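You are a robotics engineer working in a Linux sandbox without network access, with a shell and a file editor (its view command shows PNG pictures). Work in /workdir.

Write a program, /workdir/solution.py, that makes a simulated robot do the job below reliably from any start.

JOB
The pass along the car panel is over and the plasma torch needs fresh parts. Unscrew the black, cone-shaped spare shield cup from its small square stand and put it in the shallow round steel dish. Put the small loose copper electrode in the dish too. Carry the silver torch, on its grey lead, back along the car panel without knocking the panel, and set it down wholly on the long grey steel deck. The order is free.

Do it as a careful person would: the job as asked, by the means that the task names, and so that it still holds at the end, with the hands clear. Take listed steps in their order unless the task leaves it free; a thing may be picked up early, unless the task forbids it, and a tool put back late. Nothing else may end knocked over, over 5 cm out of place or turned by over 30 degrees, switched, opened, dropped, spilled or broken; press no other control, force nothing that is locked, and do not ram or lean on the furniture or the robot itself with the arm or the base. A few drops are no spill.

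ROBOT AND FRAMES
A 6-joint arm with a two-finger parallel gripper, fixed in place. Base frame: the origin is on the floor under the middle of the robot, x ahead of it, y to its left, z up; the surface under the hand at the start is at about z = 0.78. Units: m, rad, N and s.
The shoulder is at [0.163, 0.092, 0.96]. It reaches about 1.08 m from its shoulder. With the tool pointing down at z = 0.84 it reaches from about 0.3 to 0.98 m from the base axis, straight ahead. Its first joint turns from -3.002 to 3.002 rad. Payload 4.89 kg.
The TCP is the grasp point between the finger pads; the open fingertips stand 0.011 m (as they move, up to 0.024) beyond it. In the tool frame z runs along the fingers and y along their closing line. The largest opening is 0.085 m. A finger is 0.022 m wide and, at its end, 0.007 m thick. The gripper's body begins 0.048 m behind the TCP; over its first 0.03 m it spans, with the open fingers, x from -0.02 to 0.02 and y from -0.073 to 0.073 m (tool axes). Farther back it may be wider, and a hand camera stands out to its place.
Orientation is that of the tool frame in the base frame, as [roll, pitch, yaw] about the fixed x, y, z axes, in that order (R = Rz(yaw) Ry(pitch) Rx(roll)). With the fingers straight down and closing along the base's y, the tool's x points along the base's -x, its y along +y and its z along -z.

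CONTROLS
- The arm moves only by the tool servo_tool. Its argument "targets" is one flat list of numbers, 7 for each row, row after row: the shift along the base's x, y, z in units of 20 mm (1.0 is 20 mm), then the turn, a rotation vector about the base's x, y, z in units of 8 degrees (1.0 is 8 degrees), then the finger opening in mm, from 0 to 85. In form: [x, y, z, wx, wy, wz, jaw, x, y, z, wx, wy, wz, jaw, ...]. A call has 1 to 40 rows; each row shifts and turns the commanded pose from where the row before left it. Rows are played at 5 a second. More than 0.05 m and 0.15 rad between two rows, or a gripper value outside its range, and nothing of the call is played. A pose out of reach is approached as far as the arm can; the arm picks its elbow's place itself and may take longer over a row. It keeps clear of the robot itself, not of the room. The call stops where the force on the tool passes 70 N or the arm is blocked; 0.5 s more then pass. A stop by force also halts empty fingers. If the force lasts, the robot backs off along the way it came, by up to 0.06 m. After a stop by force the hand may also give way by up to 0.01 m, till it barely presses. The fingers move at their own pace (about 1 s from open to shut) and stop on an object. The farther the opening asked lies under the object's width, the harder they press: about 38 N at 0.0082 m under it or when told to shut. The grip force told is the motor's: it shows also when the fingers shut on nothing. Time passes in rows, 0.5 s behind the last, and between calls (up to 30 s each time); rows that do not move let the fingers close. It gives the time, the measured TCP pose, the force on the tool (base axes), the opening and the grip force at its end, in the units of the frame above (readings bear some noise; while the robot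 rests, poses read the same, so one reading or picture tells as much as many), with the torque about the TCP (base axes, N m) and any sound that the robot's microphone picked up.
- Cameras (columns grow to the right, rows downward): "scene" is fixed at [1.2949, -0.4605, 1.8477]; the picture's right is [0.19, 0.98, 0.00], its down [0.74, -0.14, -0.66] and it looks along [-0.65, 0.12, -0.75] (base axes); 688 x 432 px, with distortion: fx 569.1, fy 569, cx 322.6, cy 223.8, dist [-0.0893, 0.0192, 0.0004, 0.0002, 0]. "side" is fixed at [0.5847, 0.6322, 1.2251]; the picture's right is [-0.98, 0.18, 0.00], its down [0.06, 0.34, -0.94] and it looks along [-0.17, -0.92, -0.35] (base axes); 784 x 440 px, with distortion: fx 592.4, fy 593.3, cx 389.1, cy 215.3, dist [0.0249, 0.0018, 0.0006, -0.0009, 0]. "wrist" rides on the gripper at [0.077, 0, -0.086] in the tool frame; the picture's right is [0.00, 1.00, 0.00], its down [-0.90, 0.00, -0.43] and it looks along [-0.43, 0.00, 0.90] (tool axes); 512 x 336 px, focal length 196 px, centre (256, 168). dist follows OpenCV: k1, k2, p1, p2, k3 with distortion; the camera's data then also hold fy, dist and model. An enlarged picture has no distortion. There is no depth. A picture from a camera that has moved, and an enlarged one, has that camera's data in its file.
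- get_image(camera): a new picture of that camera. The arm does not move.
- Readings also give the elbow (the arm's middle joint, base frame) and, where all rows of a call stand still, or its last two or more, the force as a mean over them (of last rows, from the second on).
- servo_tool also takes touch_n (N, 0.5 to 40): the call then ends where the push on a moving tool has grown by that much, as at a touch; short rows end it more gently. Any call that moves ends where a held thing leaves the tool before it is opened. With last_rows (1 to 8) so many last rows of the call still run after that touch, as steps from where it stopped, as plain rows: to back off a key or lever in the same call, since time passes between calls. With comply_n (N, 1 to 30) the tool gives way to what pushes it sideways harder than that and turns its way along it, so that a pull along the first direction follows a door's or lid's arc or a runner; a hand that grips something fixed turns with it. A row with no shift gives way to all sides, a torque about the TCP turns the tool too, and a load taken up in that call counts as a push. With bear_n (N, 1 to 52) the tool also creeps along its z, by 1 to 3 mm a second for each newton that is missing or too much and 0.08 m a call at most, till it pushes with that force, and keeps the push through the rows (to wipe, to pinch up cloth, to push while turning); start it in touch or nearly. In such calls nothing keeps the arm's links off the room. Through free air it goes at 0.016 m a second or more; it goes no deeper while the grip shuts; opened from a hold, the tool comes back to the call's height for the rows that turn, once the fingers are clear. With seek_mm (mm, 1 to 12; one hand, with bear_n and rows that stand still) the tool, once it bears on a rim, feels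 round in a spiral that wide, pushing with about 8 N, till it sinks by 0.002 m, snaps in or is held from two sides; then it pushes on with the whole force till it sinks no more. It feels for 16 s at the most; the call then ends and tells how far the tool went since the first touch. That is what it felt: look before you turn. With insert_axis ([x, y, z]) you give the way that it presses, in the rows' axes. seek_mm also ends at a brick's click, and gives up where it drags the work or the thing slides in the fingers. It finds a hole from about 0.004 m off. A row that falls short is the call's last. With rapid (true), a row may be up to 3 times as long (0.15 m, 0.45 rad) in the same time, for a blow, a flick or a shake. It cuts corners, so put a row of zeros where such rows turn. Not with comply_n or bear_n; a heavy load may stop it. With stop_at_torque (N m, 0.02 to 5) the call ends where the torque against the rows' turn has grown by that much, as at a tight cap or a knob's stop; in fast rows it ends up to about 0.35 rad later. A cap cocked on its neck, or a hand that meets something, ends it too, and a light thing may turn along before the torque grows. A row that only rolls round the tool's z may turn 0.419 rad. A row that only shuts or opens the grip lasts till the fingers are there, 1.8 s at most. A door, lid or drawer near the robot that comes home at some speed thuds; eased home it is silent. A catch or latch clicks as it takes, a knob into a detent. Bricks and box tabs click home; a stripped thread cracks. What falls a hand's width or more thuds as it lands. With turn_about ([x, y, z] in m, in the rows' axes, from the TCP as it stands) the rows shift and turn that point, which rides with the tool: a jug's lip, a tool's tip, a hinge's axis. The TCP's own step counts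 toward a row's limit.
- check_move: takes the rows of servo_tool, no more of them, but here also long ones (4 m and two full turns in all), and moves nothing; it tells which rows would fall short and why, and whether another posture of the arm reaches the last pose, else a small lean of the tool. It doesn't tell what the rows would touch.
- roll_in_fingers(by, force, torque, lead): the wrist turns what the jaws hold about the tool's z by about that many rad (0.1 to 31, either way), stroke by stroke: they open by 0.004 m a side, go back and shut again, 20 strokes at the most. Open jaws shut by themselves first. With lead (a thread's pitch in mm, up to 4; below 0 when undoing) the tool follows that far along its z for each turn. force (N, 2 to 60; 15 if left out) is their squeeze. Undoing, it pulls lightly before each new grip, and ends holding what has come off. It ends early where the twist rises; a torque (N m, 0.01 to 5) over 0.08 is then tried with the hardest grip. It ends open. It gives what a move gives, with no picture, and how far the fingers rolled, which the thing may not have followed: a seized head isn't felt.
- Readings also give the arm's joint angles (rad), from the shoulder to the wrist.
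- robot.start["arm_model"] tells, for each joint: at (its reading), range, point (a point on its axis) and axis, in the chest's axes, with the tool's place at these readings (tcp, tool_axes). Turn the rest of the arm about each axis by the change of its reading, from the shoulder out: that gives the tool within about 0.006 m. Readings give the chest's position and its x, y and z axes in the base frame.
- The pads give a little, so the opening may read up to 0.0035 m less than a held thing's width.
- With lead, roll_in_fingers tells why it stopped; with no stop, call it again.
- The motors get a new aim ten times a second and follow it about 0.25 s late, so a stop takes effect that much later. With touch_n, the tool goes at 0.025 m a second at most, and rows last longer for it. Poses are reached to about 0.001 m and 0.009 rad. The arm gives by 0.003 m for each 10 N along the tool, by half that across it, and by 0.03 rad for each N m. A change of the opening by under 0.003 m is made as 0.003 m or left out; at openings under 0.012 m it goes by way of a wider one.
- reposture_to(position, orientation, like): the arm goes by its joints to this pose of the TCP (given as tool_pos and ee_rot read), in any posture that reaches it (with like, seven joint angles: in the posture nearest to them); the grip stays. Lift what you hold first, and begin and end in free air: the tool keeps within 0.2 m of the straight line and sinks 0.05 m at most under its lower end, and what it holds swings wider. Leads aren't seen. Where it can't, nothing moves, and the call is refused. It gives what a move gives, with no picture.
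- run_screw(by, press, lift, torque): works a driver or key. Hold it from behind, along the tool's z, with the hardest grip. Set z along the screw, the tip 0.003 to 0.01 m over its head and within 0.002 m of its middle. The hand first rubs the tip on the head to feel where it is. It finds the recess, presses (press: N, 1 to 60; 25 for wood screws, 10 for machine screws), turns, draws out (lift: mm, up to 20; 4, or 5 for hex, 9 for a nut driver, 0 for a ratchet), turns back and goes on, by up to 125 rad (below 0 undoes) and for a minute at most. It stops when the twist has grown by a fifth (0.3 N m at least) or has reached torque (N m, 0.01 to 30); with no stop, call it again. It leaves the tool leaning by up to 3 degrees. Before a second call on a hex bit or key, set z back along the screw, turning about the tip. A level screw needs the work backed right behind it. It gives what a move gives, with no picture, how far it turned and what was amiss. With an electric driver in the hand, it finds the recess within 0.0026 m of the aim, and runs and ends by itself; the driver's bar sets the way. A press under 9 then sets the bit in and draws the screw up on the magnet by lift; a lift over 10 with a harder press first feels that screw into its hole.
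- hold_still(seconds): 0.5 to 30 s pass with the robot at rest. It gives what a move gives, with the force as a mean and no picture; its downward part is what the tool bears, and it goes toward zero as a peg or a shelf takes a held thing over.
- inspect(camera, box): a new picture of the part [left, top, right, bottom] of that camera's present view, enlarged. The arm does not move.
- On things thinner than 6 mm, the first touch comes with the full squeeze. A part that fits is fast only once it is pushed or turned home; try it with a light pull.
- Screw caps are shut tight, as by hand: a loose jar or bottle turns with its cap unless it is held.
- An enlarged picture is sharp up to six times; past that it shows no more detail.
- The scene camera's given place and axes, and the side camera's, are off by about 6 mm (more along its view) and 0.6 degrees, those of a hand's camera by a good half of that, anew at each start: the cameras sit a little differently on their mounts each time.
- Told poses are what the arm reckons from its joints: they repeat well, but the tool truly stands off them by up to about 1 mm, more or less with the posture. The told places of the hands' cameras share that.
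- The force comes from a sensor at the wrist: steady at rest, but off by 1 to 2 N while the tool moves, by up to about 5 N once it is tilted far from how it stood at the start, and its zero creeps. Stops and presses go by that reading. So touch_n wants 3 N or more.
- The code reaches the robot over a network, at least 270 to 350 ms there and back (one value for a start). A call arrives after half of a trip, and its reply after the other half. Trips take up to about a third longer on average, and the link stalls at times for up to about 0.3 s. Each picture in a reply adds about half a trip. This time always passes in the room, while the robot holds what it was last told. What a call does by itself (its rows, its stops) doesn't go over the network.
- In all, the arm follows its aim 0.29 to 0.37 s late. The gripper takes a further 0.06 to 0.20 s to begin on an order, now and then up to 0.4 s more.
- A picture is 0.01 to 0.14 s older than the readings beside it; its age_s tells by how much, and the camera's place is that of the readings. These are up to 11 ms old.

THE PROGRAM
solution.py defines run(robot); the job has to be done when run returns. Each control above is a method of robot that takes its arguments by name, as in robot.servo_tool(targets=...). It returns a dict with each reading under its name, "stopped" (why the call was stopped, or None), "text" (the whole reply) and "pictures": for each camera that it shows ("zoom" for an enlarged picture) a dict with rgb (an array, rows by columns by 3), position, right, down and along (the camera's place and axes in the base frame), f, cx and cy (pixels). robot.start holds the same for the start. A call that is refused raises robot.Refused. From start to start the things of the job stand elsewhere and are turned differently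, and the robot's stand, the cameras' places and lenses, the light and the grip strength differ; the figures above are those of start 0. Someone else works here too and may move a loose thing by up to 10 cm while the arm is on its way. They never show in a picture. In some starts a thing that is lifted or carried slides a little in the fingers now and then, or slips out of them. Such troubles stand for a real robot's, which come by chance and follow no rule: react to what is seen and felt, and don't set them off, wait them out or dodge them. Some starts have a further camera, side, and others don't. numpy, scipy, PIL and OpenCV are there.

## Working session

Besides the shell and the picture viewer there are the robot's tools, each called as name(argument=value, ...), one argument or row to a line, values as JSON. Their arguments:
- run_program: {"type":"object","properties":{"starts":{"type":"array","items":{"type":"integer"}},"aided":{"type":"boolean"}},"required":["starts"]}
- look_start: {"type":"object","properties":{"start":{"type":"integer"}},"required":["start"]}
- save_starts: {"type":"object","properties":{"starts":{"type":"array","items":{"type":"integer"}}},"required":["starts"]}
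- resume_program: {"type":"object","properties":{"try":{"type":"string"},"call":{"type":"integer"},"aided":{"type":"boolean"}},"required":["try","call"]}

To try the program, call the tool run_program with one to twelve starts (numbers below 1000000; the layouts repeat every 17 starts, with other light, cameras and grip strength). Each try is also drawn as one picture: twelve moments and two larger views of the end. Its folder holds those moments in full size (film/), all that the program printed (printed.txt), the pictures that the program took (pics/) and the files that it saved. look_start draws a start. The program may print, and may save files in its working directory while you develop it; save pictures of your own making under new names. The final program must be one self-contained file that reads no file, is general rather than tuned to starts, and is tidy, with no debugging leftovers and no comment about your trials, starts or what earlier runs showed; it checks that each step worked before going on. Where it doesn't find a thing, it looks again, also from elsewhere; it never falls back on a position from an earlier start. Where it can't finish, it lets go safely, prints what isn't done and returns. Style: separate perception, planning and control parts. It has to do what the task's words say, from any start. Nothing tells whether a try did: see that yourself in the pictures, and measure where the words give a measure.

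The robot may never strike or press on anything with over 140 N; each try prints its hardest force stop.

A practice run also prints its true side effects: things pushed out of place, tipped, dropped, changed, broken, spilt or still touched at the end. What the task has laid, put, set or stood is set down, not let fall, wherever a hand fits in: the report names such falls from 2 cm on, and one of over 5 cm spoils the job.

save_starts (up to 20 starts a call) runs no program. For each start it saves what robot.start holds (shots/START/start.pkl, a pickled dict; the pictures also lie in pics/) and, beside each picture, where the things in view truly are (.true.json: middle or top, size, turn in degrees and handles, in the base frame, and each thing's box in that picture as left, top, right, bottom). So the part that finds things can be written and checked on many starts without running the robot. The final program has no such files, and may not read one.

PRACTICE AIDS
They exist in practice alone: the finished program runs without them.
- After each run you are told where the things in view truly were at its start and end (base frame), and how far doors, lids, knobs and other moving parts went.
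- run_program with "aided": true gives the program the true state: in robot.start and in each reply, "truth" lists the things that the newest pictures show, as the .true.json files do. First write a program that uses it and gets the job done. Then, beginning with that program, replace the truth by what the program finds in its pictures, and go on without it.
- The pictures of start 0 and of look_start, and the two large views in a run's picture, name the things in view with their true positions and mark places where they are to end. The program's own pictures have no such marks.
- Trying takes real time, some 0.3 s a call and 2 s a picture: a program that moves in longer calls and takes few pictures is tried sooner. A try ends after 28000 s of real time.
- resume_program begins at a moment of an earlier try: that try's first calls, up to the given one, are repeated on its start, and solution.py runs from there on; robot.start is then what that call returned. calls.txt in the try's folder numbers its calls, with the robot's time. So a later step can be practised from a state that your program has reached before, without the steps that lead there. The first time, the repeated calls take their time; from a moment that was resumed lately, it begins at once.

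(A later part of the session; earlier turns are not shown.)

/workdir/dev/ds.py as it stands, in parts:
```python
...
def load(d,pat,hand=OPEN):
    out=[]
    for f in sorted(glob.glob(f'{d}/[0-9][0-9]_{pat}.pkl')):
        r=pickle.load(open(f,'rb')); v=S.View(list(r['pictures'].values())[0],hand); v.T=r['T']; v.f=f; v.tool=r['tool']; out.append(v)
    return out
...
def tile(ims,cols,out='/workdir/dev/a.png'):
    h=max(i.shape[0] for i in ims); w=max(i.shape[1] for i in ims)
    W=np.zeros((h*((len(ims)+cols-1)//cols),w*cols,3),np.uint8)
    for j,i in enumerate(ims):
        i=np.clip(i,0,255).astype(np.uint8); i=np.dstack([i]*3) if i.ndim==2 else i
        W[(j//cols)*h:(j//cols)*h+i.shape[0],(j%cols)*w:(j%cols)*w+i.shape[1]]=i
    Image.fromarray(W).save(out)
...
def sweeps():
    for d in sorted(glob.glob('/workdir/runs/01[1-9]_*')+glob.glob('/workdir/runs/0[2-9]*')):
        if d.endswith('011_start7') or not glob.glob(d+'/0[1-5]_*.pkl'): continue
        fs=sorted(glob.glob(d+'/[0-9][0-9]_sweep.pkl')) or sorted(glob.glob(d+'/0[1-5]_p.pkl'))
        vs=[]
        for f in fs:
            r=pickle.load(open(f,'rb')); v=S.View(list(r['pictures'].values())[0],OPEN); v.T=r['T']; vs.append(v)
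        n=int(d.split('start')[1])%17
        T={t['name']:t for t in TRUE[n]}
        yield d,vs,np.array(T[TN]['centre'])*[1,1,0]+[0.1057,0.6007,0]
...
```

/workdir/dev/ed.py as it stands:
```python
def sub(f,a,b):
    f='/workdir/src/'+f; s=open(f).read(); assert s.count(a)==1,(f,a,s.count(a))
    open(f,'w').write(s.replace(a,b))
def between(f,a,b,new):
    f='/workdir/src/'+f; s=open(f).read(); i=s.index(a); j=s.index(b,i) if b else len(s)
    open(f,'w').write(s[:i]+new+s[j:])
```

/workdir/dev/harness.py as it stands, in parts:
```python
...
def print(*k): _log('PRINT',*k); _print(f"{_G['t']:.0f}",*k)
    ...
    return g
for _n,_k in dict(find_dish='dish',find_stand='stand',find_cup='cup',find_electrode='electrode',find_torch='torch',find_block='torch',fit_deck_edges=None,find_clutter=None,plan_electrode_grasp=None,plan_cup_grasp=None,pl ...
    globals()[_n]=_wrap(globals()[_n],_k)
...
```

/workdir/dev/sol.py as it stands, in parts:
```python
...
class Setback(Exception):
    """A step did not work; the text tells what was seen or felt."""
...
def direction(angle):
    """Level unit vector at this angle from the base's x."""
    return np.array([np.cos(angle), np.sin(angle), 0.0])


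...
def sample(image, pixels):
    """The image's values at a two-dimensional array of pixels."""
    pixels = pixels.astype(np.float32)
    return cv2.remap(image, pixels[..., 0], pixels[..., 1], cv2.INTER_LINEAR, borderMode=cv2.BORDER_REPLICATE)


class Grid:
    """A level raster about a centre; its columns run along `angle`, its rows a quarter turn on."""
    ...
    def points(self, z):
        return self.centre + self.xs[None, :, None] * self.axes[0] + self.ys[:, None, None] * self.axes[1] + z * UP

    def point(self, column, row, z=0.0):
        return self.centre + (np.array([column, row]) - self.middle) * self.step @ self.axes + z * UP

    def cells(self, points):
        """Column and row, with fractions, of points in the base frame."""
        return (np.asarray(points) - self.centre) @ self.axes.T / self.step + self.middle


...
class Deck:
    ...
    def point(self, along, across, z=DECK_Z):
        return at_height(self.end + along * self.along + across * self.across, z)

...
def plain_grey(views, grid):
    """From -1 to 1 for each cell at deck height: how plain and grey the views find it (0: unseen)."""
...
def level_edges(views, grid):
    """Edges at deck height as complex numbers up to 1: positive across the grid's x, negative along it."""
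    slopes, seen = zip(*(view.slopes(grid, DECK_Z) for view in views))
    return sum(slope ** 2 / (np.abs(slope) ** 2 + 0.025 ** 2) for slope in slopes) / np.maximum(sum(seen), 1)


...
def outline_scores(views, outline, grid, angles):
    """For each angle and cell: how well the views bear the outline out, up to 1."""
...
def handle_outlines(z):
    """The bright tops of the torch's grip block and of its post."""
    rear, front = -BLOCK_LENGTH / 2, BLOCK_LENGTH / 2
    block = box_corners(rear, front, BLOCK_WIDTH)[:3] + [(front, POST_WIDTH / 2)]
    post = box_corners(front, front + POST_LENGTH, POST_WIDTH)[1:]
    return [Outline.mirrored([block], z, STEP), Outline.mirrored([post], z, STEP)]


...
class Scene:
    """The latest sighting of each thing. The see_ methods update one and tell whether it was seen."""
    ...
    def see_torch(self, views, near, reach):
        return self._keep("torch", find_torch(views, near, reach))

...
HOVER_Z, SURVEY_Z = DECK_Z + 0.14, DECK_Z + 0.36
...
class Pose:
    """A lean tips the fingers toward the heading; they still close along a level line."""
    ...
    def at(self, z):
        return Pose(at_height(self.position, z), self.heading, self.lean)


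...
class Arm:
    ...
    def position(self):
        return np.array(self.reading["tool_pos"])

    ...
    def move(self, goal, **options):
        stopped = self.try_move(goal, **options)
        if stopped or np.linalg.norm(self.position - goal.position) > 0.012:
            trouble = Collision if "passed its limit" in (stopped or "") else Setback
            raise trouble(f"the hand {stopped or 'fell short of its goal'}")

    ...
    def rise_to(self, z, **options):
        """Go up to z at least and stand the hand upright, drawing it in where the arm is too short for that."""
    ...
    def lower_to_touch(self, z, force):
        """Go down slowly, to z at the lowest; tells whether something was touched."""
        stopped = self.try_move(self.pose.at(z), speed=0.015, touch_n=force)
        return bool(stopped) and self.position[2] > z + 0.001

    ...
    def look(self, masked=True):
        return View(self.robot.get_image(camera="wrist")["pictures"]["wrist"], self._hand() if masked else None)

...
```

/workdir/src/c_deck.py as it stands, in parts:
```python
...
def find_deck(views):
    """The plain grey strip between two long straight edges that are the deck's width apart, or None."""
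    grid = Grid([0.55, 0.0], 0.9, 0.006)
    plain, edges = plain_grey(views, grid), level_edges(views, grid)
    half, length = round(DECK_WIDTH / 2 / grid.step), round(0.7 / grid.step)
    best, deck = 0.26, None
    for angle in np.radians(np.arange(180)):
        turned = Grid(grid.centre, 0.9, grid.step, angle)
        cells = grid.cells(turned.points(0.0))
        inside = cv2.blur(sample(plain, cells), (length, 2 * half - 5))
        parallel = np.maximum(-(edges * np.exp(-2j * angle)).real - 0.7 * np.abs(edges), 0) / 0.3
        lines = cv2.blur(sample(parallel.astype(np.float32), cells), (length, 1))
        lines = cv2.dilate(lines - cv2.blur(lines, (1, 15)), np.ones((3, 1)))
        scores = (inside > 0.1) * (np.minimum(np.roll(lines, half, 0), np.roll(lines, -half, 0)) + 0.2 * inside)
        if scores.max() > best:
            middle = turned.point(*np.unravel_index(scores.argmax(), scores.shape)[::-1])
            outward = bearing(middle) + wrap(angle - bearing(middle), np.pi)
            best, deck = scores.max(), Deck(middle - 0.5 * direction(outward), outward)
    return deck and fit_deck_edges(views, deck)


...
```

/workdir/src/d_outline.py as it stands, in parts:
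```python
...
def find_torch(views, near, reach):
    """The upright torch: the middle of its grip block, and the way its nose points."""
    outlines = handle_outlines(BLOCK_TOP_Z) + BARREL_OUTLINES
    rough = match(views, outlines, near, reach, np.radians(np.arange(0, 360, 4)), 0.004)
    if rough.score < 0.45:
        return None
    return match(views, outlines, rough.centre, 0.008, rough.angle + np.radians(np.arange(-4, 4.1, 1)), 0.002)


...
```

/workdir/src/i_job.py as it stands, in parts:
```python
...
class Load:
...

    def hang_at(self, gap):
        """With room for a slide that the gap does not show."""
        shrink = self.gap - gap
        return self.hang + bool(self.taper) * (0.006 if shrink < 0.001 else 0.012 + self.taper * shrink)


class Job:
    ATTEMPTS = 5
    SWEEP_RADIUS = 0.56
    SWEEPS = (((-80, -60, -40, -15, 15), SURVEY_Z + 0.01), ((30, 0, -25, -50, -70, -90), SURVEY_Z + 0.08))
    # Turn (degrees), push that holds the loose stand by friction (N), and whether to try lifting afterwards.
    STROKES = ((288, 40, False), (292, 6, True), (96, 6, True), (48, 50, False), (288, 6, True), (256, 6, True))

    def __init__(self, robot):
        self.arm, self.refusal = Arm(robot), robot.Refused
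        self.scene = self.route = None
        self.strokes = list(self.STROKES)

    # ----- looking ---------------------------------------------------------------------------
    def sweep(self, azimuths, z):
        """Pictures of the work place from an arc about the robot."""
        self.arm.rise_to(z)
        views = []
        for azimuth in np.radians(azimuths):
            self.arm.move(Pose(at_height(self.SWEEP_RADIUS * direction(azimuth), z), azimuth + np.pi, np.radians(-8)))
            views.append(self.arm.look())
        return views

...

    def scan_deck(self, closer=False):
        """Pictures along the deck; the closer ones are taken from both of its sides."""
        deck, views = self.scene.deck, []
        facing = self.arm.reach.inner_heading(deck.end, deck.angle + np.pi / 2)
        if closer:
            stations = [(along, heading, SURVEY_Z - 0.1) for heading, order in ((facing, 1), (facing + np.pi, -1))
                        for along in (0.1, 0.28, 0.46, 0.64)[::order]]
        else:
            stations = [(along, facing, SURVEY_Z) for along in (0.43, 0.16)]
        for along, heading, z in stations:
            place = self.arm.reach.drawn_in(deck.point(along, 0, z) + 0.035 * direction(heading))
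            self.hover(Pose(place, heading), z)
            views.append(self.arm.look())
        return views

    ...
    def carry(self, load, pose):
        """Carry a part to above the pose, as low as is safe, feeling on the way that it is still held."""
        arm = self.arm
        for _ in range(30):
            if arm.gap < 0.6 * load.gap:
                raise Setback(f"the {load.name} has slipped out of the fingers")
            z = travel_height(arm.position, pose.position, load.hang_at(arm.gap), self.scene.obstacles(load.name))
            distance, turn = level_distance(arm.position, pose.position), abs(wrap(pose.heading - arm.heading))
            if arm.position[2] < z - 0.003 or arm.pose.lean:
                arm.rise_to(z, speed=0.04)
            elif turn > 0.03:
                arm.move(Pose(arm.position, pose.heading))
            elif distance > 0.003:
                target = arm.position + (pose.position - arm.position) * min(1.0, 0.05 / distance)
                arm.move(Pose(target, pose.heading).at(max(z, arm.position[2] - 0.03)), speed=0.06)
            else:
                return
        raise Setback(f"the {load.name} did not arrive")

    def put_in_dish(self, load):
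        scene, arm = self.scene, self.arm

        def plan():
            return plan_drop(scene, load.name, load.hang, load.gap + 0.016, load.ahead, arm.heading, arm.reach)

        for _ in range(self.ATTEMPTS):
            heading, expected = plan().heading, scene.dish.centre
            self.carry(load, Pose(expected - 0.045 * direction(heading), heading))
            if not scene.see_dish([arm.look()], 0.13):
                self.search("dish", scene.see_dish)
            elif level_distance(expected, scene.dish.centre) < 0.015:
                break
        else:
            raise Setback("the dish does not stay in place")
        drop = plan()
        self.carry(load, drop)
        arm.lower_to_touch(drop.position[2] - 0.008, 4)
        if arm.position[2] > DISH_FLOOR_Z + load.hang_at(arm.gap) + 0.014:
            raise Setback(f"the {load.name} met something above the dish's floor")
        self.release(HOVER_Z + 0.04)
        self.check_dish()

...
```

run_program(
  starts=[28,0,4],
  aided=true,
)

```text
start 28: the program ran to its end; ended at 11 s after 31 calls; force stops 0; side effects: none; picture: runs/017_start28/film.png
truly, at the start (base frame, m): left cup stand middle [0.747, -0.03, 0.797], turned 135.0 degrees; spare shield cup middle [0.747, -0.03, 0.84], turned 135.0 degrees; steel parts dish middle [0.754, 0.132, 0.801], turned 135.0 degrees; spare electrode middle [0.873, -0.203, 0.785], turned -98.0 degrees; plasma torch middle [0.333, -0.6, 0.871], turned 133.0 degrees; steel deck top [1.174, -0.467, 0.78], turned 135.0 degrees; tape measure middle [0.694, 0.207, 0.813], turned -145.0 degrees
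truly, at the end (base frame, m): left cup stand middle [0.747, -0.03, 0.797], turned 135.0 degrees; spare shield cup middle [0.747, -0.03, 0.84], turned 135.0 degrees; steel parts dish middle [0.754, 0.132, 0.801], turned 135.0 degrees; spare electrode middle [0.873, -0.203, 0.785], turned -98.0 degrees; plasma torch middle [0.333, -0.6, 0.871], turned 133.0 degrees; steel deck top [1.174, -0.467, 0.78], turned 135.0 degrees; tape measure middle [0.694, 0.207, 0.813], turned -145.0 degrees
1.12 -95:0.66 -85:0.44 -75:0.34 -60:ok -45:ok -30:ok -15:ok 0:ok 20:ok 40:ok
1.15 -95:0.66 -85:0.44 -75:0.34 -60:ok -45:ok -30:ok -15:ok 0:ok 20:ok 40:ok
1.22 -95:0.66 -85:0.50 -75:0.44 -60:ok -45:ok -30:ok -15:ok 0:ok 20:ok 40:ok

start 0: the program ran to its end; ended at 15 s after 31 calls; force stops 0; side effects: none; picture: runs/017_start0/film.png
truly, at the start (base frame, m): left cup stand middle [0.624, -0.083, 0.797], turned 135.0 degrees; spare shield cup middle [0.624, -0.083, 0.84], turned 135.0 degrees; steel parts dish middle [0.481, 0.054, 0.801], turned -135.0 degrees; spare electrode middle [0.789, -0.247, 0.785], turned -92.0 degrees; plasma torch middle [0.227, -0.636, 0.871], turned 133.0 degrees; steel deck top [1.068, -0.502, 0.78], turned 135.0 degrees; near right strap nut middle [0.527, -0.465, 0.812], turned 135.0 degrees; near right strap middle [0.554, -0.466, 0.805], turned to -0.0 degrees (shut 0.0, open 50.0); shield cup middle [0.309, -0.558, 0.809], turned 133.0 degrees
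truly, at the end (base frame, m): left cup stand middle [0.624, -0.083, 0.797], turned 135.0 degrees; spare shield cup middle [0.624, -0.083, 0.84], turned 135.0 degrees; steel parts dish middle [0.481, 0.054, 0.801], turned -135.0 degrees; spare electrode middle [0.789, -0.247, 0.785], turned -92.0 degrees; plasma torch middle [0.227, -0.636, 0.871], turned 133.0 degrees; steel deck top [1.068, -0.502, 0.78], turned 135.0 degrees; tape measure middle [0.571, 0.154, 0.813], turned -145.0 degrees
truly, parts that move: near right strap turns from 0 (shut) to 50 (open) degrees: -0 at the start, -0 to -0 on the way, -0 at the end
1.12 -95:0.66 -85:0.44 -75:0.34 -60:ok -45:ok -30:ok -15:ok 0:ok 20:ok 40:ok
1.15 -95:0.66 -85:0.44 -75:0.34 -60:ok -45:ok -30:ok -15:ok 0:ok 20:ok 40:ok
1.22 -95:0.66 -85:0.50 -75:0.40 -60:0.30 -45:ok -30:ok -15:ok 0:ok 20:ok 40:ok

start 4: the program ran to its end; ended at 14 s after 31 calls; force stops 0; side effects: none; picture: runs/017_start4/film.png
truly, at the start (base frame, m): left cup stand middle [0.682, -0.095, 0.797], turned 135.0 degrees; spare shield cup middle [0.682, -0.095, 0.84], turned 135.0 degrees; steel parts dish middle [0.689, 0.067, 0.801], turned 135.0 degrees; spare electrode middle [0.763, -0.059, 0.785], turned 28.0 degrees; plasma torch middle [0.262, -0.671, 0.871], turned 133.0 degrees; steel deck top [1.103, -0.537, 0.78], turned 135.0 degrees; near right strap nut middle [0.562, -0.5, 0.812], turned 135.0 degrees; near right strap middle [0.589, -0.501, 0.805], turned to -0.0 degrees (shut 0.0, open 50.0); shield cup middle [0.344, -0.594, 0.809], turned 133.0 degrees
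truly, at the end (base frame, m): left cup stand middle [0.682, -0.095, 0.797], turned 135.0 degrees; spare shield cup middle [0.682, -0.095, 0.84], turned 135.0 degrees; steel parts dish middle [0.689, 0.067, 0.801], turned 135.0 degrees; spare electrode middle [0.763, -0.059, 0.785], turned 28.0 degrees; plasma torch middle [0.262, -0.671, 0.871], turned 133.0 degrees; steel deck top [1.103, -0.537, 0.78], turned 135.0 degrees; tape measure middle [0.629, 0.142, 0.813], turned -145.0 degrees
truly, parts that move: near right strap turns from 0 (shut) to 50 (open) degrees: -0 at the start, -0 to -0 on the way, -0 at the end
1.12 -95:0.66 -85:0.44 -75:0.34 -60:ok -45:ok -30:ok -15:ok 0:ok 20:ok 40:ok
1.15 -95:0.66 -85:0.44 -75:0.34 -60:ok -45:ok -30:ok -15:ok 0:ok 20:ok 40:ok
1.22 -95:0.66 -85:0.50 -75:0.40 -60:0.30 -45:ok -30:ok -15:ok 0:ok 20:ok 40:ok
```

```bash
cd /workdir/dev; cat > t_torch10.py <<'EOF'
from ds import *
cv2.setNumThreads(1)
outs=S.handle_outlines(S.BLOCK_TOP_Z)+S.BARREL_OUTLINES
k=int(sys.argv[1])
for i,(d,vs,o) in enumerate(sweeps()):
    if i%2!=k or not any(x in d for x in ('014_','015_','011_start1','012_start7','012_start25')): continue
    c=o+0.349*U-0.521*V; ang=np.radians(np.arange(0,360,4))
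    g=S.Grid(0.56*S.direction(np.radians(-35)),0.65+0.19,0.004)
    parts=np.array([S.outline_scores(vs,ol,g,ang).astype(np.float16) for ol in outs])
    P=g.points(0); near=np.linalg.norm(P-c,axis=-1)<0.02; far=(np.linalg.norm(P-c,axis=-1)>0.06)&(np.hypot(*np.meshgrid(g.xs,g.ys))<0.65)
    txt=d[-12:]
    for name,w in (('eq',[1,1,1,1,1]),('w',[.5,1,1.5,1,1])):
        sc=sum(p.astype(np.float32)*x for p,x in zip(parts,w))/5
        t=np.where(near,sc,-1); f=np.where(far,sc,-1); a,r,cc=np.unravel_index(f.argmax(),f.shape); p=g.point(cc,r)-o
        txt+=f' | {name} true {t.max():.2f} false {f.max():.2f} at ({p@U:.2f},{p@V:.2f}) a{a*4}'
        if name=='eq': txt+=' '+str(np.round(parts[:,a,r,cc].astype(float),1))
    print(txt,flush=True)
EOF
(python3 t_torch10.py 0 > /tmp/a0.txt &  python3 t_torch10.py 1 > /tmp/a1.txt; wait); cat /tmp/a0.txt /tmp/a1.txt
```

```text
/011_start10 | eq true 0.53 false 0.42 at (0.35,-0.44) a224 [ 0.3  0.4  0.7  0.7 -0. ] | w true 0.59 false 0.47 at (0.35,-0.44) a224
s/012_start7 | eq true 0.48 false 0.41 at (0.34,-0.45) a220 [0.3 0.3 0.8 0.6 0. ] | w true 0.56 false 0.45 at (0.34,-0.45) a220
/014_start16 | eq true 0.60 false 0.39 at (0.34,-0.44) a228 [ 0.2  0.4  0.7  0.7 -0. ] | w true 0.64 false 0.45 at (0.35,-0.44) a220
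/014_start19 | eq true 0.60 false 0.43 at (0.35,-0.44) a224 [0.2 0.5 0.7 0.6 0. ] | w true 0.63 false 0.48 at (0.35,-0.44) a224
/014_start22 | eq true 0.61 false 0.39 at (0.33,-0.44) a232 [0.3 0.4 0.6 0.7 0. ] | w true 0.64 false 0.45 at (0.34,-0.63) a224
/014_start24 | eq true 0.65 false 0.46 at (0.35,-0.44) a224 [ 0.2  0.6  0.7  0.8 -0. ] | w true 0.68 false 0.51 at (0.35,-0.44) a224
s/014_start5 | eq true 0.57 false 0.36 at (0.33,-0.44) a232 [0.2 0.4 0.6 0.6 0. ] | w true 0.61 false 0.44 at (0.34,-0.63) a224
s/014_start9 | eq true 0.64 false 0.45 at (0.35,-0.44) a224 [ 0.3  0.6  0.8  0.6 -0. ] | w true 0.67 false 0.50 at (0.35,-0.44) a224
/015_start26 | eq true 0.66 false 0.42 at (0.35,-0.45) a220 [0.3 0.6 0.7 0.5 0. ] | w true 0.66 false 0.47 at (0.35,-0.44) a224
/015_start28 | eq true 0.52 false 0.38 at (0.34,-0.45) a232 [0.2 0.6 0.8 0.4 0. ] | w true 0.54 false 0.44 at (0.34,-0.45) a232
/015_start30 | eq true 0.64 false 0.45 at (0.35,-0.44) a224 [0.2 0.6 0.7 0.7 0. ] | w true 0.67 false 0.50 at (0.35,-0.44) a224
/015_start32 | eq true 0.61 false 0.39 at (0.35,-0.44) a232 [0.2 0.5 0.7 0.7 0. ] | w true 0.62 false 0.45 at (0.35,-0.44) a232
s/015_start5 | eq true 0.56 false 0.36 at (0.33,-0.44) a228 [0.2 0.4 0.6 0.6 0. ] | w true 0.60 false 0.44 at (0.34,-0.63) a220
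s/015_start9 | eq true 0.64 false 0.44 at (0.35,-0.44) a224 [ 0.3  0.5  0.8  0.6 -0. ] | w true 0.66 false 0.49 at (0.35,-0.44) a224
/011_start11 | eq true 0.64 false 0.39 at (0.35,-0.45) a224 [0.1 0.4 0.8 0.7 0. ] | w true 0.65 false 0.46 at (0.35,-0.45) a224
/012_start25 | eq true 0.52 false 0.44 at (0.34,-0.44) a224 [ 0.3  0.5  0.7  0.7 -0. ] | w true 0.59 false 0.48 at (0.34,-0.44) a224
s/014_start0 | eq true 0.62 false 0.45 at (0.35,-0.44) a224 [0.3 0.5 0.8 0.7 0. ] | w true 0.65 false 0.50 at (0.35,-0.44) a224
/014_start18 | eq true 0.70 false 0.48 at (0.36,-0.44) a220 [ 0.3  0.6  0.8  0.7 -0. ] | w true 0.71 false 0.52 at (0.36,-0.44) a220
/014_start20 | eq true 0.69 false 0.48 at (0.35,-0.43) a220 [0.4 0.5 0.8 0.8 0. ] | w true 0.70 false 0.52 at (0.35,-0.43) a220
/014_start23 | eq true 0.58 false 0.37 at (0.33,-0.43) a228 [0.2 0.4 0.6 0.6 0. ] | w true 0.62 false 0.45 at (0.33,-0.63) a220
/014_start26 | eq true 0.66 false 0.44 at (0.35,-0.45) a220 [ 0.3  0.6  0.8  0.5 -0. ] | w true 0.67 false 0.49 at (0.35,-0.44) a224
s/014_start7 | eq true 0.59 false 0.41 at (0.35,-0.45) a220 [0.2 0.6 0.7 0.5 0. ] | w true 0.63 false 0.47 at (0.35,-0.44) a224
/015_start22 | eq true 0.62 false 0.40 at (0.33,-0.44) a232 [ 0.3  0.4  0.6  0.7 -0. ] | w true 0.64 false 0.45 at (0.34,-0.44) a228
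/015_start27 | eq true 0.64 false 0.45 at (0.35,-0.44) a220 [0.2 0.6 0.7 0.7 0. ] | w true 0.67 false 0.50 at (0.35,-0.44) a220
/015_start29 | eq true 0.61 false 0.37 at (0.34,-0.44) a232 [0.2 0.4 0.6 0.7 0. ] | w true 0.64 false 0.45 at (0.34,-0.64) a224
/015_start31 | eq true 0.57 false 0.39 at (0.35,-0.45) a220 [0.3 0.6 0.7 0.3 0. ] | w true 0.59 false 0.43 at (0.35,-0.45) a224
/015_start33 | eq true 0.62 false 0.38 at (0.34,-0.43) a228 [0.2 0.4 0.6 0.7 0. ] | w true 0.65 false 0.45 at (0.35,-0.43) a220
s/015_start7 | eq true 0.59 false 0.42 at (0.35,-0.44) a224 [0.2 0.5 0.7 0.6 0. ] | w true 0.62 false 0.46 at (0.35,-0.44) a224
```

```bash
cd /workdir/dev; cat > t_deck5.py <<'EOF'
from ds import *
def cands(views,o,show=False):
    grid=S.Grid([0.55,0.0],0.9,0.006)
    plain,edges=S.plain_grey(views,grid),S.level_edges(views,grid)
    half,length=round(S.DECK_WIDTH/2/grid.step),round(0.7/grid.step); res=[]
    if show: tile([cv2.resize(x[::-1],None,fx=2,fy=2) for x in((plain+1)*127,np.abs(edges)*255)],2)
    for angle in np.radians(np.arange(180)):
        t=S.Grid(grid.centre,0.9,grid.step,angle); cells=grid.cells(t.points(0.))
        inside=cv2.blur(S.sample(plain,cells),(length,2*half-5))
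        par=np.maximum(-(edges*np.exp(-2j*angle)).real-0.7*np.abs(edges),0)/0.3
        ed=cv2.blur(S.sample(par.astype(np.float32),cells),(length,1))
        ed=cv2.dilate(ed-cv2.blur(ed,(1,15)),np.ones((3,1)))
        L,R=np.roll(ed,half,0),np.roll(ed,-half,0)
        val=(inside>0.1)*(np.minimum(L,R)+0.2*inside)
        for _ in range(3):
            row,col=np.unravel_index(val.argmax(),val.shape)
            m=t.point(col,row)-o
            ok=abs(m@V-.187)<.12 and abs(np.degrees(angle)-135)<20
            res.append((val.max(),ok,np.degrees(angle),m@U,m@V,L[row,col],R[row,col],inside[row,col]))
            val[max(0,row-10):row+10]=-1
    return res
for d,vs,o in sweeps():
    if sys.argv[1] not in d: continue
    r=sorted(cands(vs,o,'start28' in d),key=lambda x:-x[0])
    T=[x for x in r if x[1]][0]; F=[x for x in r if not x[1]][0]
    print(d[-12:],f'true {T[0]:.2f} a{T[2]:.0f} u{T[3]:.2f} v{T[4]:.3f} L{T[5]:.2f} R{T[6]:.2f} in{T[7]:.2f} | false {F[0]:.2f} a{F[2]:.0f} v{F[4]:.2f} L{F[5]:.2f} R{F[6]:.2f} in{F[7]:.2f}')
EOF
python3 t_deck5.py 015_
```

```text
/015_start22 true 0.44 a135 u0.42 v0.182 L0.38 R0.38 in0.34 | false 0.20 a137 v-0.74 L0.00 R0.00 in1.00
/015_start26 true 0.41 a135 u0.38 v0.186 L0.33 R0.47 in0.37 | false 0.20 a41 v-0.88 L0.00 R0.00 in1.00
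/015_start27 true 0.53 a135 u0.47 v0.191 L0.42 R0.52 in0.52 | false 0.20 a137 v-0.68 L0.00 R0.00 in1.00
/015_start28 true 0.26 a136 u0.53 v0.200 L0.15 R0.15 in0.55 | false 0.20 a137 v-0.79 L0.00 R0.00 in1.00
/015_start29 true 0.48 a134 u0.42 v0.188 L0.40 R0.40 in0.40 | false 0.20 a137 v-0.74 L0.00 R0.00 in1.00
/015_start30 true 0.51 a135 u0.46 v0.191 L0.44 R0.50 in0.37 | false 0.18 a133 v-0.75 L0.01 R0.00 in0.91
/015_start31 true 0.34 a135 u0.40 v0.192 L0.23 R0.42 in0.57 | false 0.20 a41 v-0.88 L0.00 R0.00 in1.00
/015_start32 true 0.34 a135 u0.36 v0.198 L0.28 R0.43 in0.31 | false 0.20 a137 v-0.79 L-0.00 R0.00 in1.00
/015_start33 true 0.37 a135 u0.35 v0.194 L0.29 R0.39 in0.40 | false 0.20 a137 v-0.73 L0.00 R0.00 in1.00
s/015_start5 true 0.41 a135 u0.47 v0.182 L0.37 R0.35 in0.34 | false 0.20 a41 v-0.83 L0.00 R0.00 in1.00
s/015_start7 true 0.44 a134 u0.49 v0.190 L0.33 R0.36 in0.54 | false 0.20 a137 v-0.69 L0.00 R0.00 in1.00
s/015_start9 true 0.37 a134 u0.38 v0.188 L0.31 R0.31 in0.32 | false 0.20 a137 v-0.79 L0.00 R0.00 in1.00
```

View /workdir/dev/a.png

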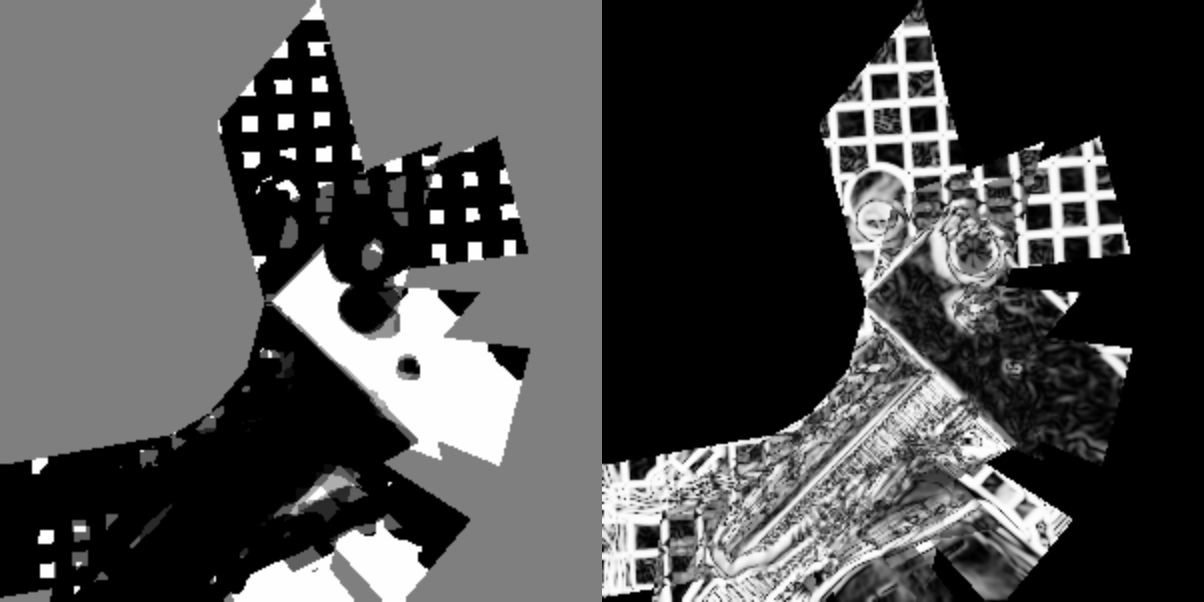

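```bash
cd /workdir/dev && python3 - <<'EOF'
from ed import *
sub('c_deck.py','''    plain, edges = plain_grey(views, grid), level_edges(views, grid)
''','''    plain, edges = (np.pad(plan[1:-1, 1:-1], 1) for plan in (plain_grey(views, grid), level_edges(views, grid)))
''')
sub('c_deck.py','best, deck = 0.26, None','best, deck = 0.25, None')
sub('d_outline.py','''np.radians(np.arange(0, 360, 4)), 0.004)
    if rough.score < 0.45:''','''np.radians(np.arange(0, 360, 4)), 0.004)
    if rough.score < 0.42:''')
f='i_job.py'
between(f,'    SWEEP_RADIUS =','    # Turn (deg','''    # Azimuth and lean (degrees) of the views on a sweep; radius, height and turn (degrees) of each sweep.
    STATIONS = ((-80, -8), (-60, -8), (-40, -8), (-15, -8), (15, -8), (-5, -32))
    SWEEPS = ((0.56, SURVEY_Z + 0.01, 0), (0.61, SURVEY_Z + 0.07, 10))
''')
between(f,'    def sweep(','    def scan_deck','''    def sweep(self, radius, z, turn):
        """Pictures of the work place from an arc about the robot."""
        self.arm.rise_to(z)
        views = []
        for azimuth, lean in np.radians(np.add(self.STATIONS, (turn, 0))):
            self.arm.move(Pose(radius * direction(azimuth), azimuth + np.pi, lean).at(z))
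            views.append(self.arm.look())
        return views

    def look_round(self):
        """Sweep until both the deck and the torch are seen."""
        views = []
        for radius, z, turn in self.SWEEPS:
            views += self.sweep(radius, z, turn)
            if self.scene is None:
                deck = find_deck(views)
                self.scene = deck and Scene(deck)
            if self.scene and self.scene.see_torch(views, radius * direction(np.radians(-35)), 0.6):
                break
        return views

''')
sub(f,'''            if arm.gap < 0.6 * load.gap:
                raise Setback(f"the {load.name} has slipped out of the fingers")
''','''            load.check(arm.gap)
''')
sub(f,'''        arm.lower_to_touch(drop.position[2] - 0.008, 4)
''','''        arm.lower_to_touch(drop.position[2] - 0.008, 4)
        load.check(arm.gap)
''')
sub(f,'''    def hang_at(self, gap):''','''    def check(self, gap):
        if gap < 0.6 * self.gap:
            raise Setback(f"the {self.name} has slipped out of the fingers")

    def hang_at(self, gap):''')
EOF
sed -i 's/fit_deck_edges=None,/find_deck=None,fit_deck_edges=None,/' harness.py; sed -i "s/e\[:70\]/e[:130]/" harness.py
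sed -i "s/0\[1-5\]_p.pkl'))$/0[1-5]_p.pkl' if int(d.split('runs\/')[1][:3])<18 else d+'\/0[1-6]_p.pkl'))/; s/or sorted(glob.glob(d+'\/0\[1-5\]_p.pkl' if/or sorted(glob.glob(d+'\/0[1-5]_p.pkl' if/" ds.py; grep -n "fs=sorted" ds.py
cd .. && dev/mk.sh harness
```

```text
32:        fs=sorted(glob.glob(d+'/[0-9][0-9]_sweep.pkl')) or sorted(glob.glob(d+'/0[1-5]_p.pkl' if int(d.split('runs/')[1][:3])<18 else d+'/0[1-6]_p.pkl'))
1514 solution.py
```

run_program(
  starts=[28,34,35,36,37,38,39,40,41,42,43,45],
  aided=true,
)

```text
start 28: the program ran to its end; ended at 323 s after 142 calls; force stops 0; side effects: none; picture: runs/018_start28/film.png
truly, at the start (base frame, m): left cup stand middle [0.747, -0.03, 0.797], turned 135.0 degrees; spare shield cup middle [0.747, -0.03, 0.84], turned 135.0 degrees; steel parts dish middle [0.754, 0.132, 0.801], turned 135.0 degrees; spare electrode middle [0.873, -0.203, 0.785], turned -98.0 degrees; plasma torch middle [0.333, -0.6, 0.871], turned 133.0 degrees; steel deck top [1.174, -0.467, 0.78], turned 135.0 degrees; tape measure middle [0.694, 0.207, 0.813], turned -145.0 degrees
truly, at the end (base frame, m): left cup stand middle [0.749, -0.03, 0.797], turned 137.0 degrees; spare shield cup middle [0.743, 0.138, 0.831], turned 26.0 degrees; steel parts dish middle [0.754, 0.132, 0.801], turned 135.0 degrees; spare electrode middle [0.783, 0.128, 0.799], turned -99.0 degrees; plasma torch middle [0.853, -0.185, 0.872], turned 125.0 degrees; steel deck top [1.174, -0.467, 0.78], turned 135.0 degrees; tape measure middle [0.694, 0.207, 0.813], turned -145.0 degrees; shield cup middle [0.947, -0.122, 0.81], turned 125.0 degrees
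truly, parts that move: near right strap turns from 0 (shut) to 50 (open) degrees: -0 at the start, -0 to -0 on the way, -0 at the end
323 Cup and electrode are in the dish, the torch is on the deck.

start 34: the program ran to its end; ended at 979 s after 438 calls; force stops 0; side effects: none; picture: runs/018_start34/film.png
truly, at the start (base frame, m): left cup stand middle [0.624, -0.083, 0.797], turned 135.0 degrees; spare shield cup middle [0.624, -0.083, 0.84], turned 135.0 degrees; steel parts dish middle [0.481, 0.054, 0.801], turned -135.0 degrees; spare electrode middle [0.789, -0.247, 0.785], turned -92.0 degrees; plasma torch middle [0.227, -0.636, 0.871], turned 133.0 degrees; tape measure middle [0.571, 0.154, 0.813], turned -145.0 degrees
truly, at the end (base frame, m): left cup stand middle [0.625, -0.082, 0.797], turned 137.0 degrees; spare shield cup middle [0.624, 0.153, 0.797], turned 66.0 degrees; steel parts dish middle [0.481, 0.054, 0.801], turned -135.0 degrees; spare electrode middle [0.515, 0.042, 0.799], turned -107.0 degrees; plasma torch middle [0.767, -0.222, 0.872], turned 122.0 degrees; steel deck top [1.068, -0.502, 0.78], turned 135.0 degrees; tape measure middle [0.571, 0.154, 0.813], turned -145.0 degrees
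truly, parts that move: near right strap turns from 0 (shut) to 50 (open) degrees: -0 at the start, -0 to -0 on the way, -0 at the end
173 While trying to put the cup in the dish: the hand stopped in row 5: the held thing left the tool; the commanded pose is now the measured one.
225 While trying to put the cup in the dish: the cup is not seen on the deck.
272 While trying to put the cup in the dish: the cup is not seen on the deck.
320 While trying to put the cup in the dish: the cup is not seen on the deck.
368 While trying to put the cup in the dish: the cup is not seen on the deck.
592 While trying to put the cup in the dish: the cup does not stay in place.
684 While trying to put the cup in the dish: the cup does not stay in place.
776 While trying to put the cup in the dish: the cup does not stay in place.
869 While trying to put the cup in the dish: the cup does not stay in place.
961 While trying to put the cup in the dish: the cup does not stay in place.
979 Not done: put the cup in the dish

start 35: the program ran to its end; ended at 306 s after 133 calls; force stops 0; side effects: none; picture: runs/018_start35/film.png
truly, at the start (base frame, m): left cup stand middle [0.668, -0.039, 0.797], turned 135.0 degrees; spare shield cup middle [0.668, -0.039, 0.84], turned 135.0 degrees; steel parts dish middle [0.766, 0.053, 0.801], turned -49.0 degrees; spare electrode middle [0.83, -0.194, 0.785], turned -134.0 degrees; plasma torch middle [0.262, -0.6, 0.871], turned 133.0 degrees; steel deck top [1.103, -0.467, 0.78], turned 135.0 degrees; tape measure middle [0.615, 0.198, 0.813], turned -145.0 degrees
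truly, at the end (base frame, m): left cup stand middle [0.668, -0.039, 0.797], turned 136.0 degrees; spare shield cup middle [0.754, 0.07, 0.831], turned -4.0 degrees; steel parts dish middle [0.766, 0.053, 0.801], turned -49.0 degrees; spare electrode middle [0.793, 0.03, 0.799], turned -134.0 degrees; plasma torch middle [0.794, -0.19, 0.872], turned 120.0 degrees; steel deck top [1.103, -0.467, 0.78], turned 135.0 degrees; shield cup middle [0.893, -0.135, 0.81], turned 120.0 degrees; tape measure middle [0.615, 0.198, 0.813], turned -145.0 degrees
truly, parts that move: near right strap turns from 0 (shut) to 50 (open) degrees: -0 at the start, -0 to -0 on the way, -0 at the end
306 Cup and electrode are in the dish, the torch is on the deck.

start 36: the program ran to its end; ended at 296 s after 131 calls; force stops 0; side effects: none; picture: runs/018_start36/film.png
truly, at the start (base frame, m): left cup stand middle [0.608, -0.212, 0.797], turned 135.0 degrees; spare shield cup middle [0.608, -0.212, 0.84], turned 135.0 degrees; steel parts dish middle [0.74, -0.008, 0.801], turned 44.0 degrees; spare electrode middle [0.841, -0.084, 0.785], turned -169.0 degrees; plasma torch middle [0.227, -0.636, 0.871], turned 133.0 degrees; steel deck top [1.068, -0.502, 0.78], turned 135.0 degrees; tape measure middle [0.555, 0.025, 0.813], turned -145.0 degrees
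truly, at the end (base frame, m): left cup stand middle [0.609, -0.212, 0.797], turned 137.0 degrees; spare shield cup middle [0.732, 0.008, 0.831], turned -4.0 degrees; steel parts dish middle [0.74, -0.008, 0.801], turned 44.0 degrees; spare electrode middle [0.748, -0.039, 0.799], turned -169.0 degrees; plasma torch middle [0.763, -0.223, 0.872], turned 122.0 degrees; steel deck top [1.068, -0.502, 0.78], turned 135.0 degrees; shield cup middle [0.859, -0.165, 0.81], turned 122.0 degrees; tape measure middle [0.555, 0.025, 0.813], turned -145.0 degrees
truly, parts that move: near right strap turns from 0 (shut) to 50 (open) degrees: -0 at the start, -0 to -0 on the way, -0 at the end
296 Cup and electrode are in the dish, the torch is on the deck.

start 37: the program ran to its end; ended at 318 s after 140 calls; force stops 0; side effects: none; picture: runs/018_start37/film.png
truly, at the start (base frame, m): left cup stand middle [0.607, -0.1, 0.797], turned 135.0 degrees; spare shield cup middle [0.607, -0.1, 0.84], turned 135.0 degrees; steel parts dish middle [0.798, 0.037, 0.801], turned -40.0 degrees; spare electrode middle [0.772, -0.241, 0.785], turned -31.0 degrees; plasma torch middle [0.262, -0.6, 0.871], turned 133.0 degrees; steel deck top [1.103, -0.467, 0.78], turned 135.0 degrees; tape measure middle [0.554, 0.137, 0.813], turned -145.0 degrees; near right strap nut middle [0.562, -0.429, 0.812], turned 135.0 degrees
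truly, at the end (base frame, m): left cup stand middle [0.607, -0.099, 0.797], turned 135.0 degrees; spare shield cup middle [0.793, 0.024, 0.831], turned -51.0 degrees; steel parts dish middle [0.798, 0.037, 0.801], turned -40.0 degrees; spare electrode middle [0.817, 0.069, 0.799], turned -31.0 degrees; plasma torch middle [0.796, -0.188, 0.872], turned 123.0 degrees; steel deck top [1.103, -0.467, 0.78], turned 135.0 degrees; shield cup middle [0.893, -0.129, 0.81], turned 123.0 degrees; tape measure middle [0.554, 0.137, 0.813], turned -145.0 degrees
truly, parts that move: near right strap turns from 0 (shut) to 50 (open) degrees: -0 at the start, -0 to -0 on the way, -0 at the end; near left strap turns from 0 (shut) to 50 (open) degrees: 0 at the start, 0 to 0 on the way, 0 at the end
317 Cup and electrode are in the dish, the torch is on the deck.

start 38: the program ran to its end; ended at 301 s after 133 calls; force stops 0; side effects: none; picture: runs/018_start38/film.png
truly, at the start (base frame, m): left cup stand middle [0.682, -0.095, 0.797], turned 135.0 degrees; spare shield cup middle [0.682, -0.095, 0.84], turned 135.0 degrees; steel parts dish middle [0.689, 0.067, 0.801], turned 135.0 degrees; spare electrode middle [0.763, -0.059, 0.785], turned 28.0 degrees; plasma torch middle [0.262, -0.671, 0.871], turned 133.0 degrees; steel deck top [1.103, -0.537, 0.78], turned 135.0 degrees; tape measure middle [0.629, 0.142, 0.813], turned -145.0 degrees
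truly, at the end (base frame, m): left cup stand middle [0.682, -0.095, 0.797], turned 134.0 degrees; spare shield cup middle [0.679, 0.085, 0.831], turned -8.0 degrees; steel parts dish middle [0.689, 0.067, 0.801], turned 135.0 degrees; spare electrode middle [0.705, 0.027, 0.799], turned 30.0 degrees; plasma torch middle [0.798, -0.258, 0.872], turned 123.0 degrees; steel deck top [1.103, -0.537, 0.78], turned 135.0 degrees; tape measure middle [0.629, 0.142, 0.813], turned -145.0 degrees; shield cup middle [0.893, -0.199, 0.81], turned 123.0 degrees
truly, parts that move: near right strap turns from 0 (shut) to 50 (open) degrees: -0 at the start, -0 to -0 on the way, -0 at the end
301 Cup and electrode are in the dish, the torch is on the deck.

start 39: the program ran to its end; ended at 331 s after 142 calls; force stops 0; side effects: none; picture: runs/018_start39/film.png
truly, at the start (base frame, m): left cup stand middle [0.671, -0.204, 0.797], turned 135.0 degrees; spare shield cup middle [0.671, -0.204, 0.84], turned 135.0 degrees; steel parts dish middle [0.678, -0.042, 0.801], turned 135.0 degrees; spare electrode middle [0.918, -0.239, 0.785], turned 179.0 degrees; plasma torch middle [0.298, -0.636, 0.871], turned 133.0 degrees; steel deck top [1.138, -0.502, 0.78], turned 135.0 degrees; shield cup middle [0.379, -0.558, 0.809], turned 133.0 degrees; near right strap nut middle [0.598, -0.465, 0.812], turned 135.0 degrees; near right strap middle [0.625, -0.466, 0.805], turned to -0.0 degrees (shut 0.0, open 50.0)
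truly, at the end (base frame, m): left cup stand middle [0.67, -0.205, 0.797], turned 135.0 degrees; spare shield cup middle [0.668, -0.021, 0.831], turned -5.0 degrees; steel parts dish middle [0.678, -0.042, 0.801], turned 135.0 degrees; spare electrode middle [0.681, -0.081, 0.799], turned 179.0 degrees; plasma torch middle [0.837, -0.218, 0.872], turned 123.0 degrees; steel deck top [1.138, -0.502, 0.78], turned 135.0 degrees; tape measure middle [0.618, 0.033, 0.813], turned -145.0 degrees; shield cup middle [0.933, -0.159, 0.81], turned 123.0 degrees
truly, parts that move: near right strap turns from 0 (shut) to 50 (open) degrees: -0 at the start, -0 to -0 on the way, -0 at the end
331 Cup and electrode are in the dish, the torch is on the deck.

start 40: the program ran to its end; ended at 307 s after 136 calls; force stops 0; side effects: none; picture: runs/018_start40/film.png
truly, at the start (base frame, m): left cup stand middle [0.646, -0.132, 0.797], turned 135.0 degrees; spare shield cup middle [0.646, -0.132, 0.84], turned 135.0 degrees; steel parts dish middle [0.75, -0.026, 0.801], turned -51.0 degrees; spare electrode middle [0.706, 0.174, 0.785], turned 0.0 degrees; plasma torch middle [0.298, -0.636, 0.871], turned 133.0 degrees; steel deck top [1.138, -0.502, 0.78], turned 135.0 degrees; tape measure middle [0.592, 0.105, 0.813], turned -145.0 degrees
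truly, at the end (base frame, m): left cup stand middle [0.646, -0.132, 0.797], turned 136.0 degrees; spare shield cup middle [0.749, -0.045, 0.831], turned -36.0 degrees; steel parts dish middle [0.75, -0.026, 0.801], turned -51.0 degrees; spare electrode middle [0.752, 0.009, 0.799], turned -1.0 degrees; plasma torch middle [0.824, -0.226, 0.872], turned 123.0 degrees; steel deck top [1.138, -0.502, 0.78], turned 135.0 degrees; shield cup middle [0.92, -0.167, 0.81], turned 123.0 degrees; tape measure middle [0.592, 0.105, 0.813], turned -145.0 degrees
truly, parts that move: near right strap turns from 0 (shut) to 50 (open) degrees: -0 at the start, -0 to -0 on the way, -0 at the end
306 Cup and electrode are in the dish, the torch is on the deck.

start 41: the program ran to its end; ended at 345 s after 150 calls; force stops 0; side effects: none; picture: runs/018_start41/film.png
truly, at the start (base frame, m): left cup stand middle [0.528, -0.18, 0.797], turned 135.0 degrees; spare shield cup middle [0.528, -0.18, 0.84], turned 135.0 degrees; steel parts dish middle [0.702, 0.053, 0.801], turned 33.0 degrees; spare electrode middle [0.608, -0.149, 0.785], turned 49.0 degrees; plasma torch middle [0.227, -0.636, 0.871], turned 133.0 degrees; steel deck top [1.068, -0.502, 0.78], turned 135.0 degrees; tape measure middle [0.474, 0.057, 0.813], turned -145.0 degrees
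truly, at the end (base frame, m): left cup stand middle [0.527, -0.179, 0.797], turned 135.0 degrees; spare shield cup middle [0.717, 0.05, 0.831], turned -123.0 degrees; steel parts dish middle [0.702, 0.053, 0.801], turned 33.0 degrees; spare electrode middle [0.668, 0.068, 0.799], turned 67.0 degrees; plasma torch middle [0.761, -0.218, 0.872], turned 123.0 degrees; steel deck top [1.068, -0.502, 0.78], turned 135.0 degrees; shield cup middle [0.857, -0.157, 0.81], turned 123.0 degrees; tape measure middle [0.474, 0.057, 0.813], turned -145.0 degrees
truly, parts that move: near right strap turns from 0 (shut) to 50 (open) degrees: -0 at the start, -0 to -0 on the way, -0 at the end
345 Cup and electrode are in the dish, the torch is on the deck.

start 42: the program ran to its end; ended at 304 s after 134 calls; force stops 0; side effects: none; picture: runs/018_start42/film.png
truly, at the start (base frame, m): left cup stand middle [0.617, -0.221, 0.797], turned 135.0 degrees; spare shield cup middle [0.617, -0.221, 0.84], turned 135.0 degrees; steel parts dish middle [0.624, -0.058, 0.801], turned 135.0 degrees; spare electrode middle [0.808, -0.137, 0.785], turned 95.0 degrees; plasma torch middle [0.227, -0.636, 0.871], turned 133.0 degrees; steel deck top [1.068, -0.502, 0.78], turned 135.0 degrees; tape measure middle [0.563, 0.016, 0.813], turned -145.0 degrees; near right strap nut middle [0.527, -0.465, 0.812], turned 135.0 degrees; near right strap middle [0.554, -0.466, 0.805], turned to -0.0 degrees (shut 0.0, open 50.0)
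truly, at the end (base frame, m): left cup stand middle [0.616, -0.221, 0.797], turned 135.0 degrees; spare shield cup middle [0.609, -0.052, 0.831], turned -123.0 degrees; steel parts dish middle [0.624, -0.058, 0.801], turned 135.0 degrees; spare electrode middle [0.664, -0.053, 0.799], turned 95.0 degrees; plasma torch middle [0.75, -0.236, 0.872], turned 119.0 degrees; steel deck top [1.068, -0.502, 0.78], turned 135.0 degrees; tape measure middle [0.563, 0.016, 0.813], turned -145.0 degrees; shield cup middle [0.85, -0.183, 0.81], turned 119.0 degrees
truly, parts that move: near right strap turns from 0 (shut) to 50 (open) degrees: -0 at the start, -0 to -0 on the way, -0 at the end
304 Cup and electrode are in the dish, the torch is on the deck.

start 43: the program ran to its end; ended at 724 s after 372 calls; force stops 0; side effects: cup peg/cap was dropped, not set down; spare shield cup was let fall 8 cm into its place; picture: runs/018_start43/film.png
truly, at the start (base frame, m): left cup stand middle [0.681, -0.144, 0.797], turned 135.0 degrees; spare shield cup middle [0.681, -0.144, 0.84], turned 135.0 degrees; steel parts dish middle [0.688, 0.019, 0.801], turned 135.0 degrees; spare electrode middle [0.879, 0.029, 0.785], turned -160.0 degrees; plasma torch middle [0.298, -0.565, 0.871], turned 133.0 degrees; steel deck top [1.138, -0.431, 0.78], turned 135.0 degrees; shield cup middle [0.379, -0.488, 0.809], turned 133.0 degrees; near right strap nut middle [0.598, -0.394, 0.812], turned 135.0 degrees; near right strap middle [0.625, -0.395, 0.805], turned to -0.0 degrees (shut 0.0, open 50.0)
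truly, at the end (base frame, m): left cup stand middle [0.681, -0.142, 0.797], turned 135.0 degrees; spare shield cup middle [0.617, -0.177, 0.797], turned -69.0 degrees; steel parts dish middle [0.688, 0.019, 0.801], turned 135.0 degrees; spare electrode middle [0.703, -0.018, 0.799], turned -160.0 degrees; plasma torch middle [0.828, -0.152, 0.872], turned 122.0 degrees; steel deck top [1.138, -0.431, 0.78], turned 135.0 degrees; tape measure middle [0.628, 0.094, 0.813], turned -145.0 degrees; shield cup middle [0.925, -0.093, 0.81], turned 122.0 degrees
truly, parts that move: near right strap turns from 0 (shut) to 50 (open) degrees: -0 at the start, -0 to -0 on the way, -0 at the end; near left strap turns from 0 (shut) to 50 (open) degrees: 0 at the start, 0 to 0 on the way, 0 at the end
156 While trying to put the cup in the dish: the hand stopped in row 5: the held thing left the tool; the commanded pose is now the measured one.
205 While trying to put the cup in the dish: the cup is not seen on the deck.
251 While trying to put the cup in the dish: the cup is not seen on the deck.
298 While trying to put the cup in the dish: the cup is not seen on the deck.
345 While trying to put the cup in the dish: the cup is not seen on the deck.
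516 While trying to put the cup in the dish: the cup is not seen on the deck.
564 While trying to put the cup in the dish: the cup is not seen on the deck.
611 While trying to put the cup in the dish: the cup is not seen on the deck.
657 While trying to put the cup in the dish: the cup is not seen on the deck.
703 While trying to put the cup in the dish: the cup is not seen on the deck.
724 Not done: put the cup in the dish

start 45: the program ran to its end; ended at 330 s after 140 calls; force stops 0; side effects: none; picture: runs/018_start45/film.png
truly, at the start (base frame, m): left cup stand middle [0.747, -0.03, 0.797], turned 135.0 degrees; spare shield cup middle [0.747, -0.03, 0.84], turned 135.0 degrees; steel parts dish middle [0.754, 0.132, 0.801], turned 135.0 degrees; spare electrode middle [0.873, -0.203, 0.785], turned -98.0 degrees; plasma torch middle [0.333, -0.6, 0.871], turned 133.0 degrees; tape measure middle [0.694, 0.207, 0.813], turned -145.0 degrees
truly, at the end (base frame, m): left cup stand middle [0.748, -0.03, 0.797], turned 137.0 degrees; spare shield cup middle [0.737, 0.139, 0.831], turned 25.0 degrees; steel parts dish middle [0.754, 0.132, 0.801], turned 135.0 degrees; spare electrode middle [0.793, 0.129, 0.799], turned -96.0 degrees; plasma torch middle [0.862, -0.187, 0.872], turned 123.0 degrees; tape measure middle [0.694, 0.207, 0.813], turned -145.0 degrees; shield cup middle [0.958, -0.128, 0.81], turned 123.0 degrees
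truly, parts that move: near right strap turns from 0 (shut) to 50 (open) degrees: -0 at the start, -0 to -0 on the way, -0 at the end
330 Cup and electrode are in the dish, the torch is on the deck.
```

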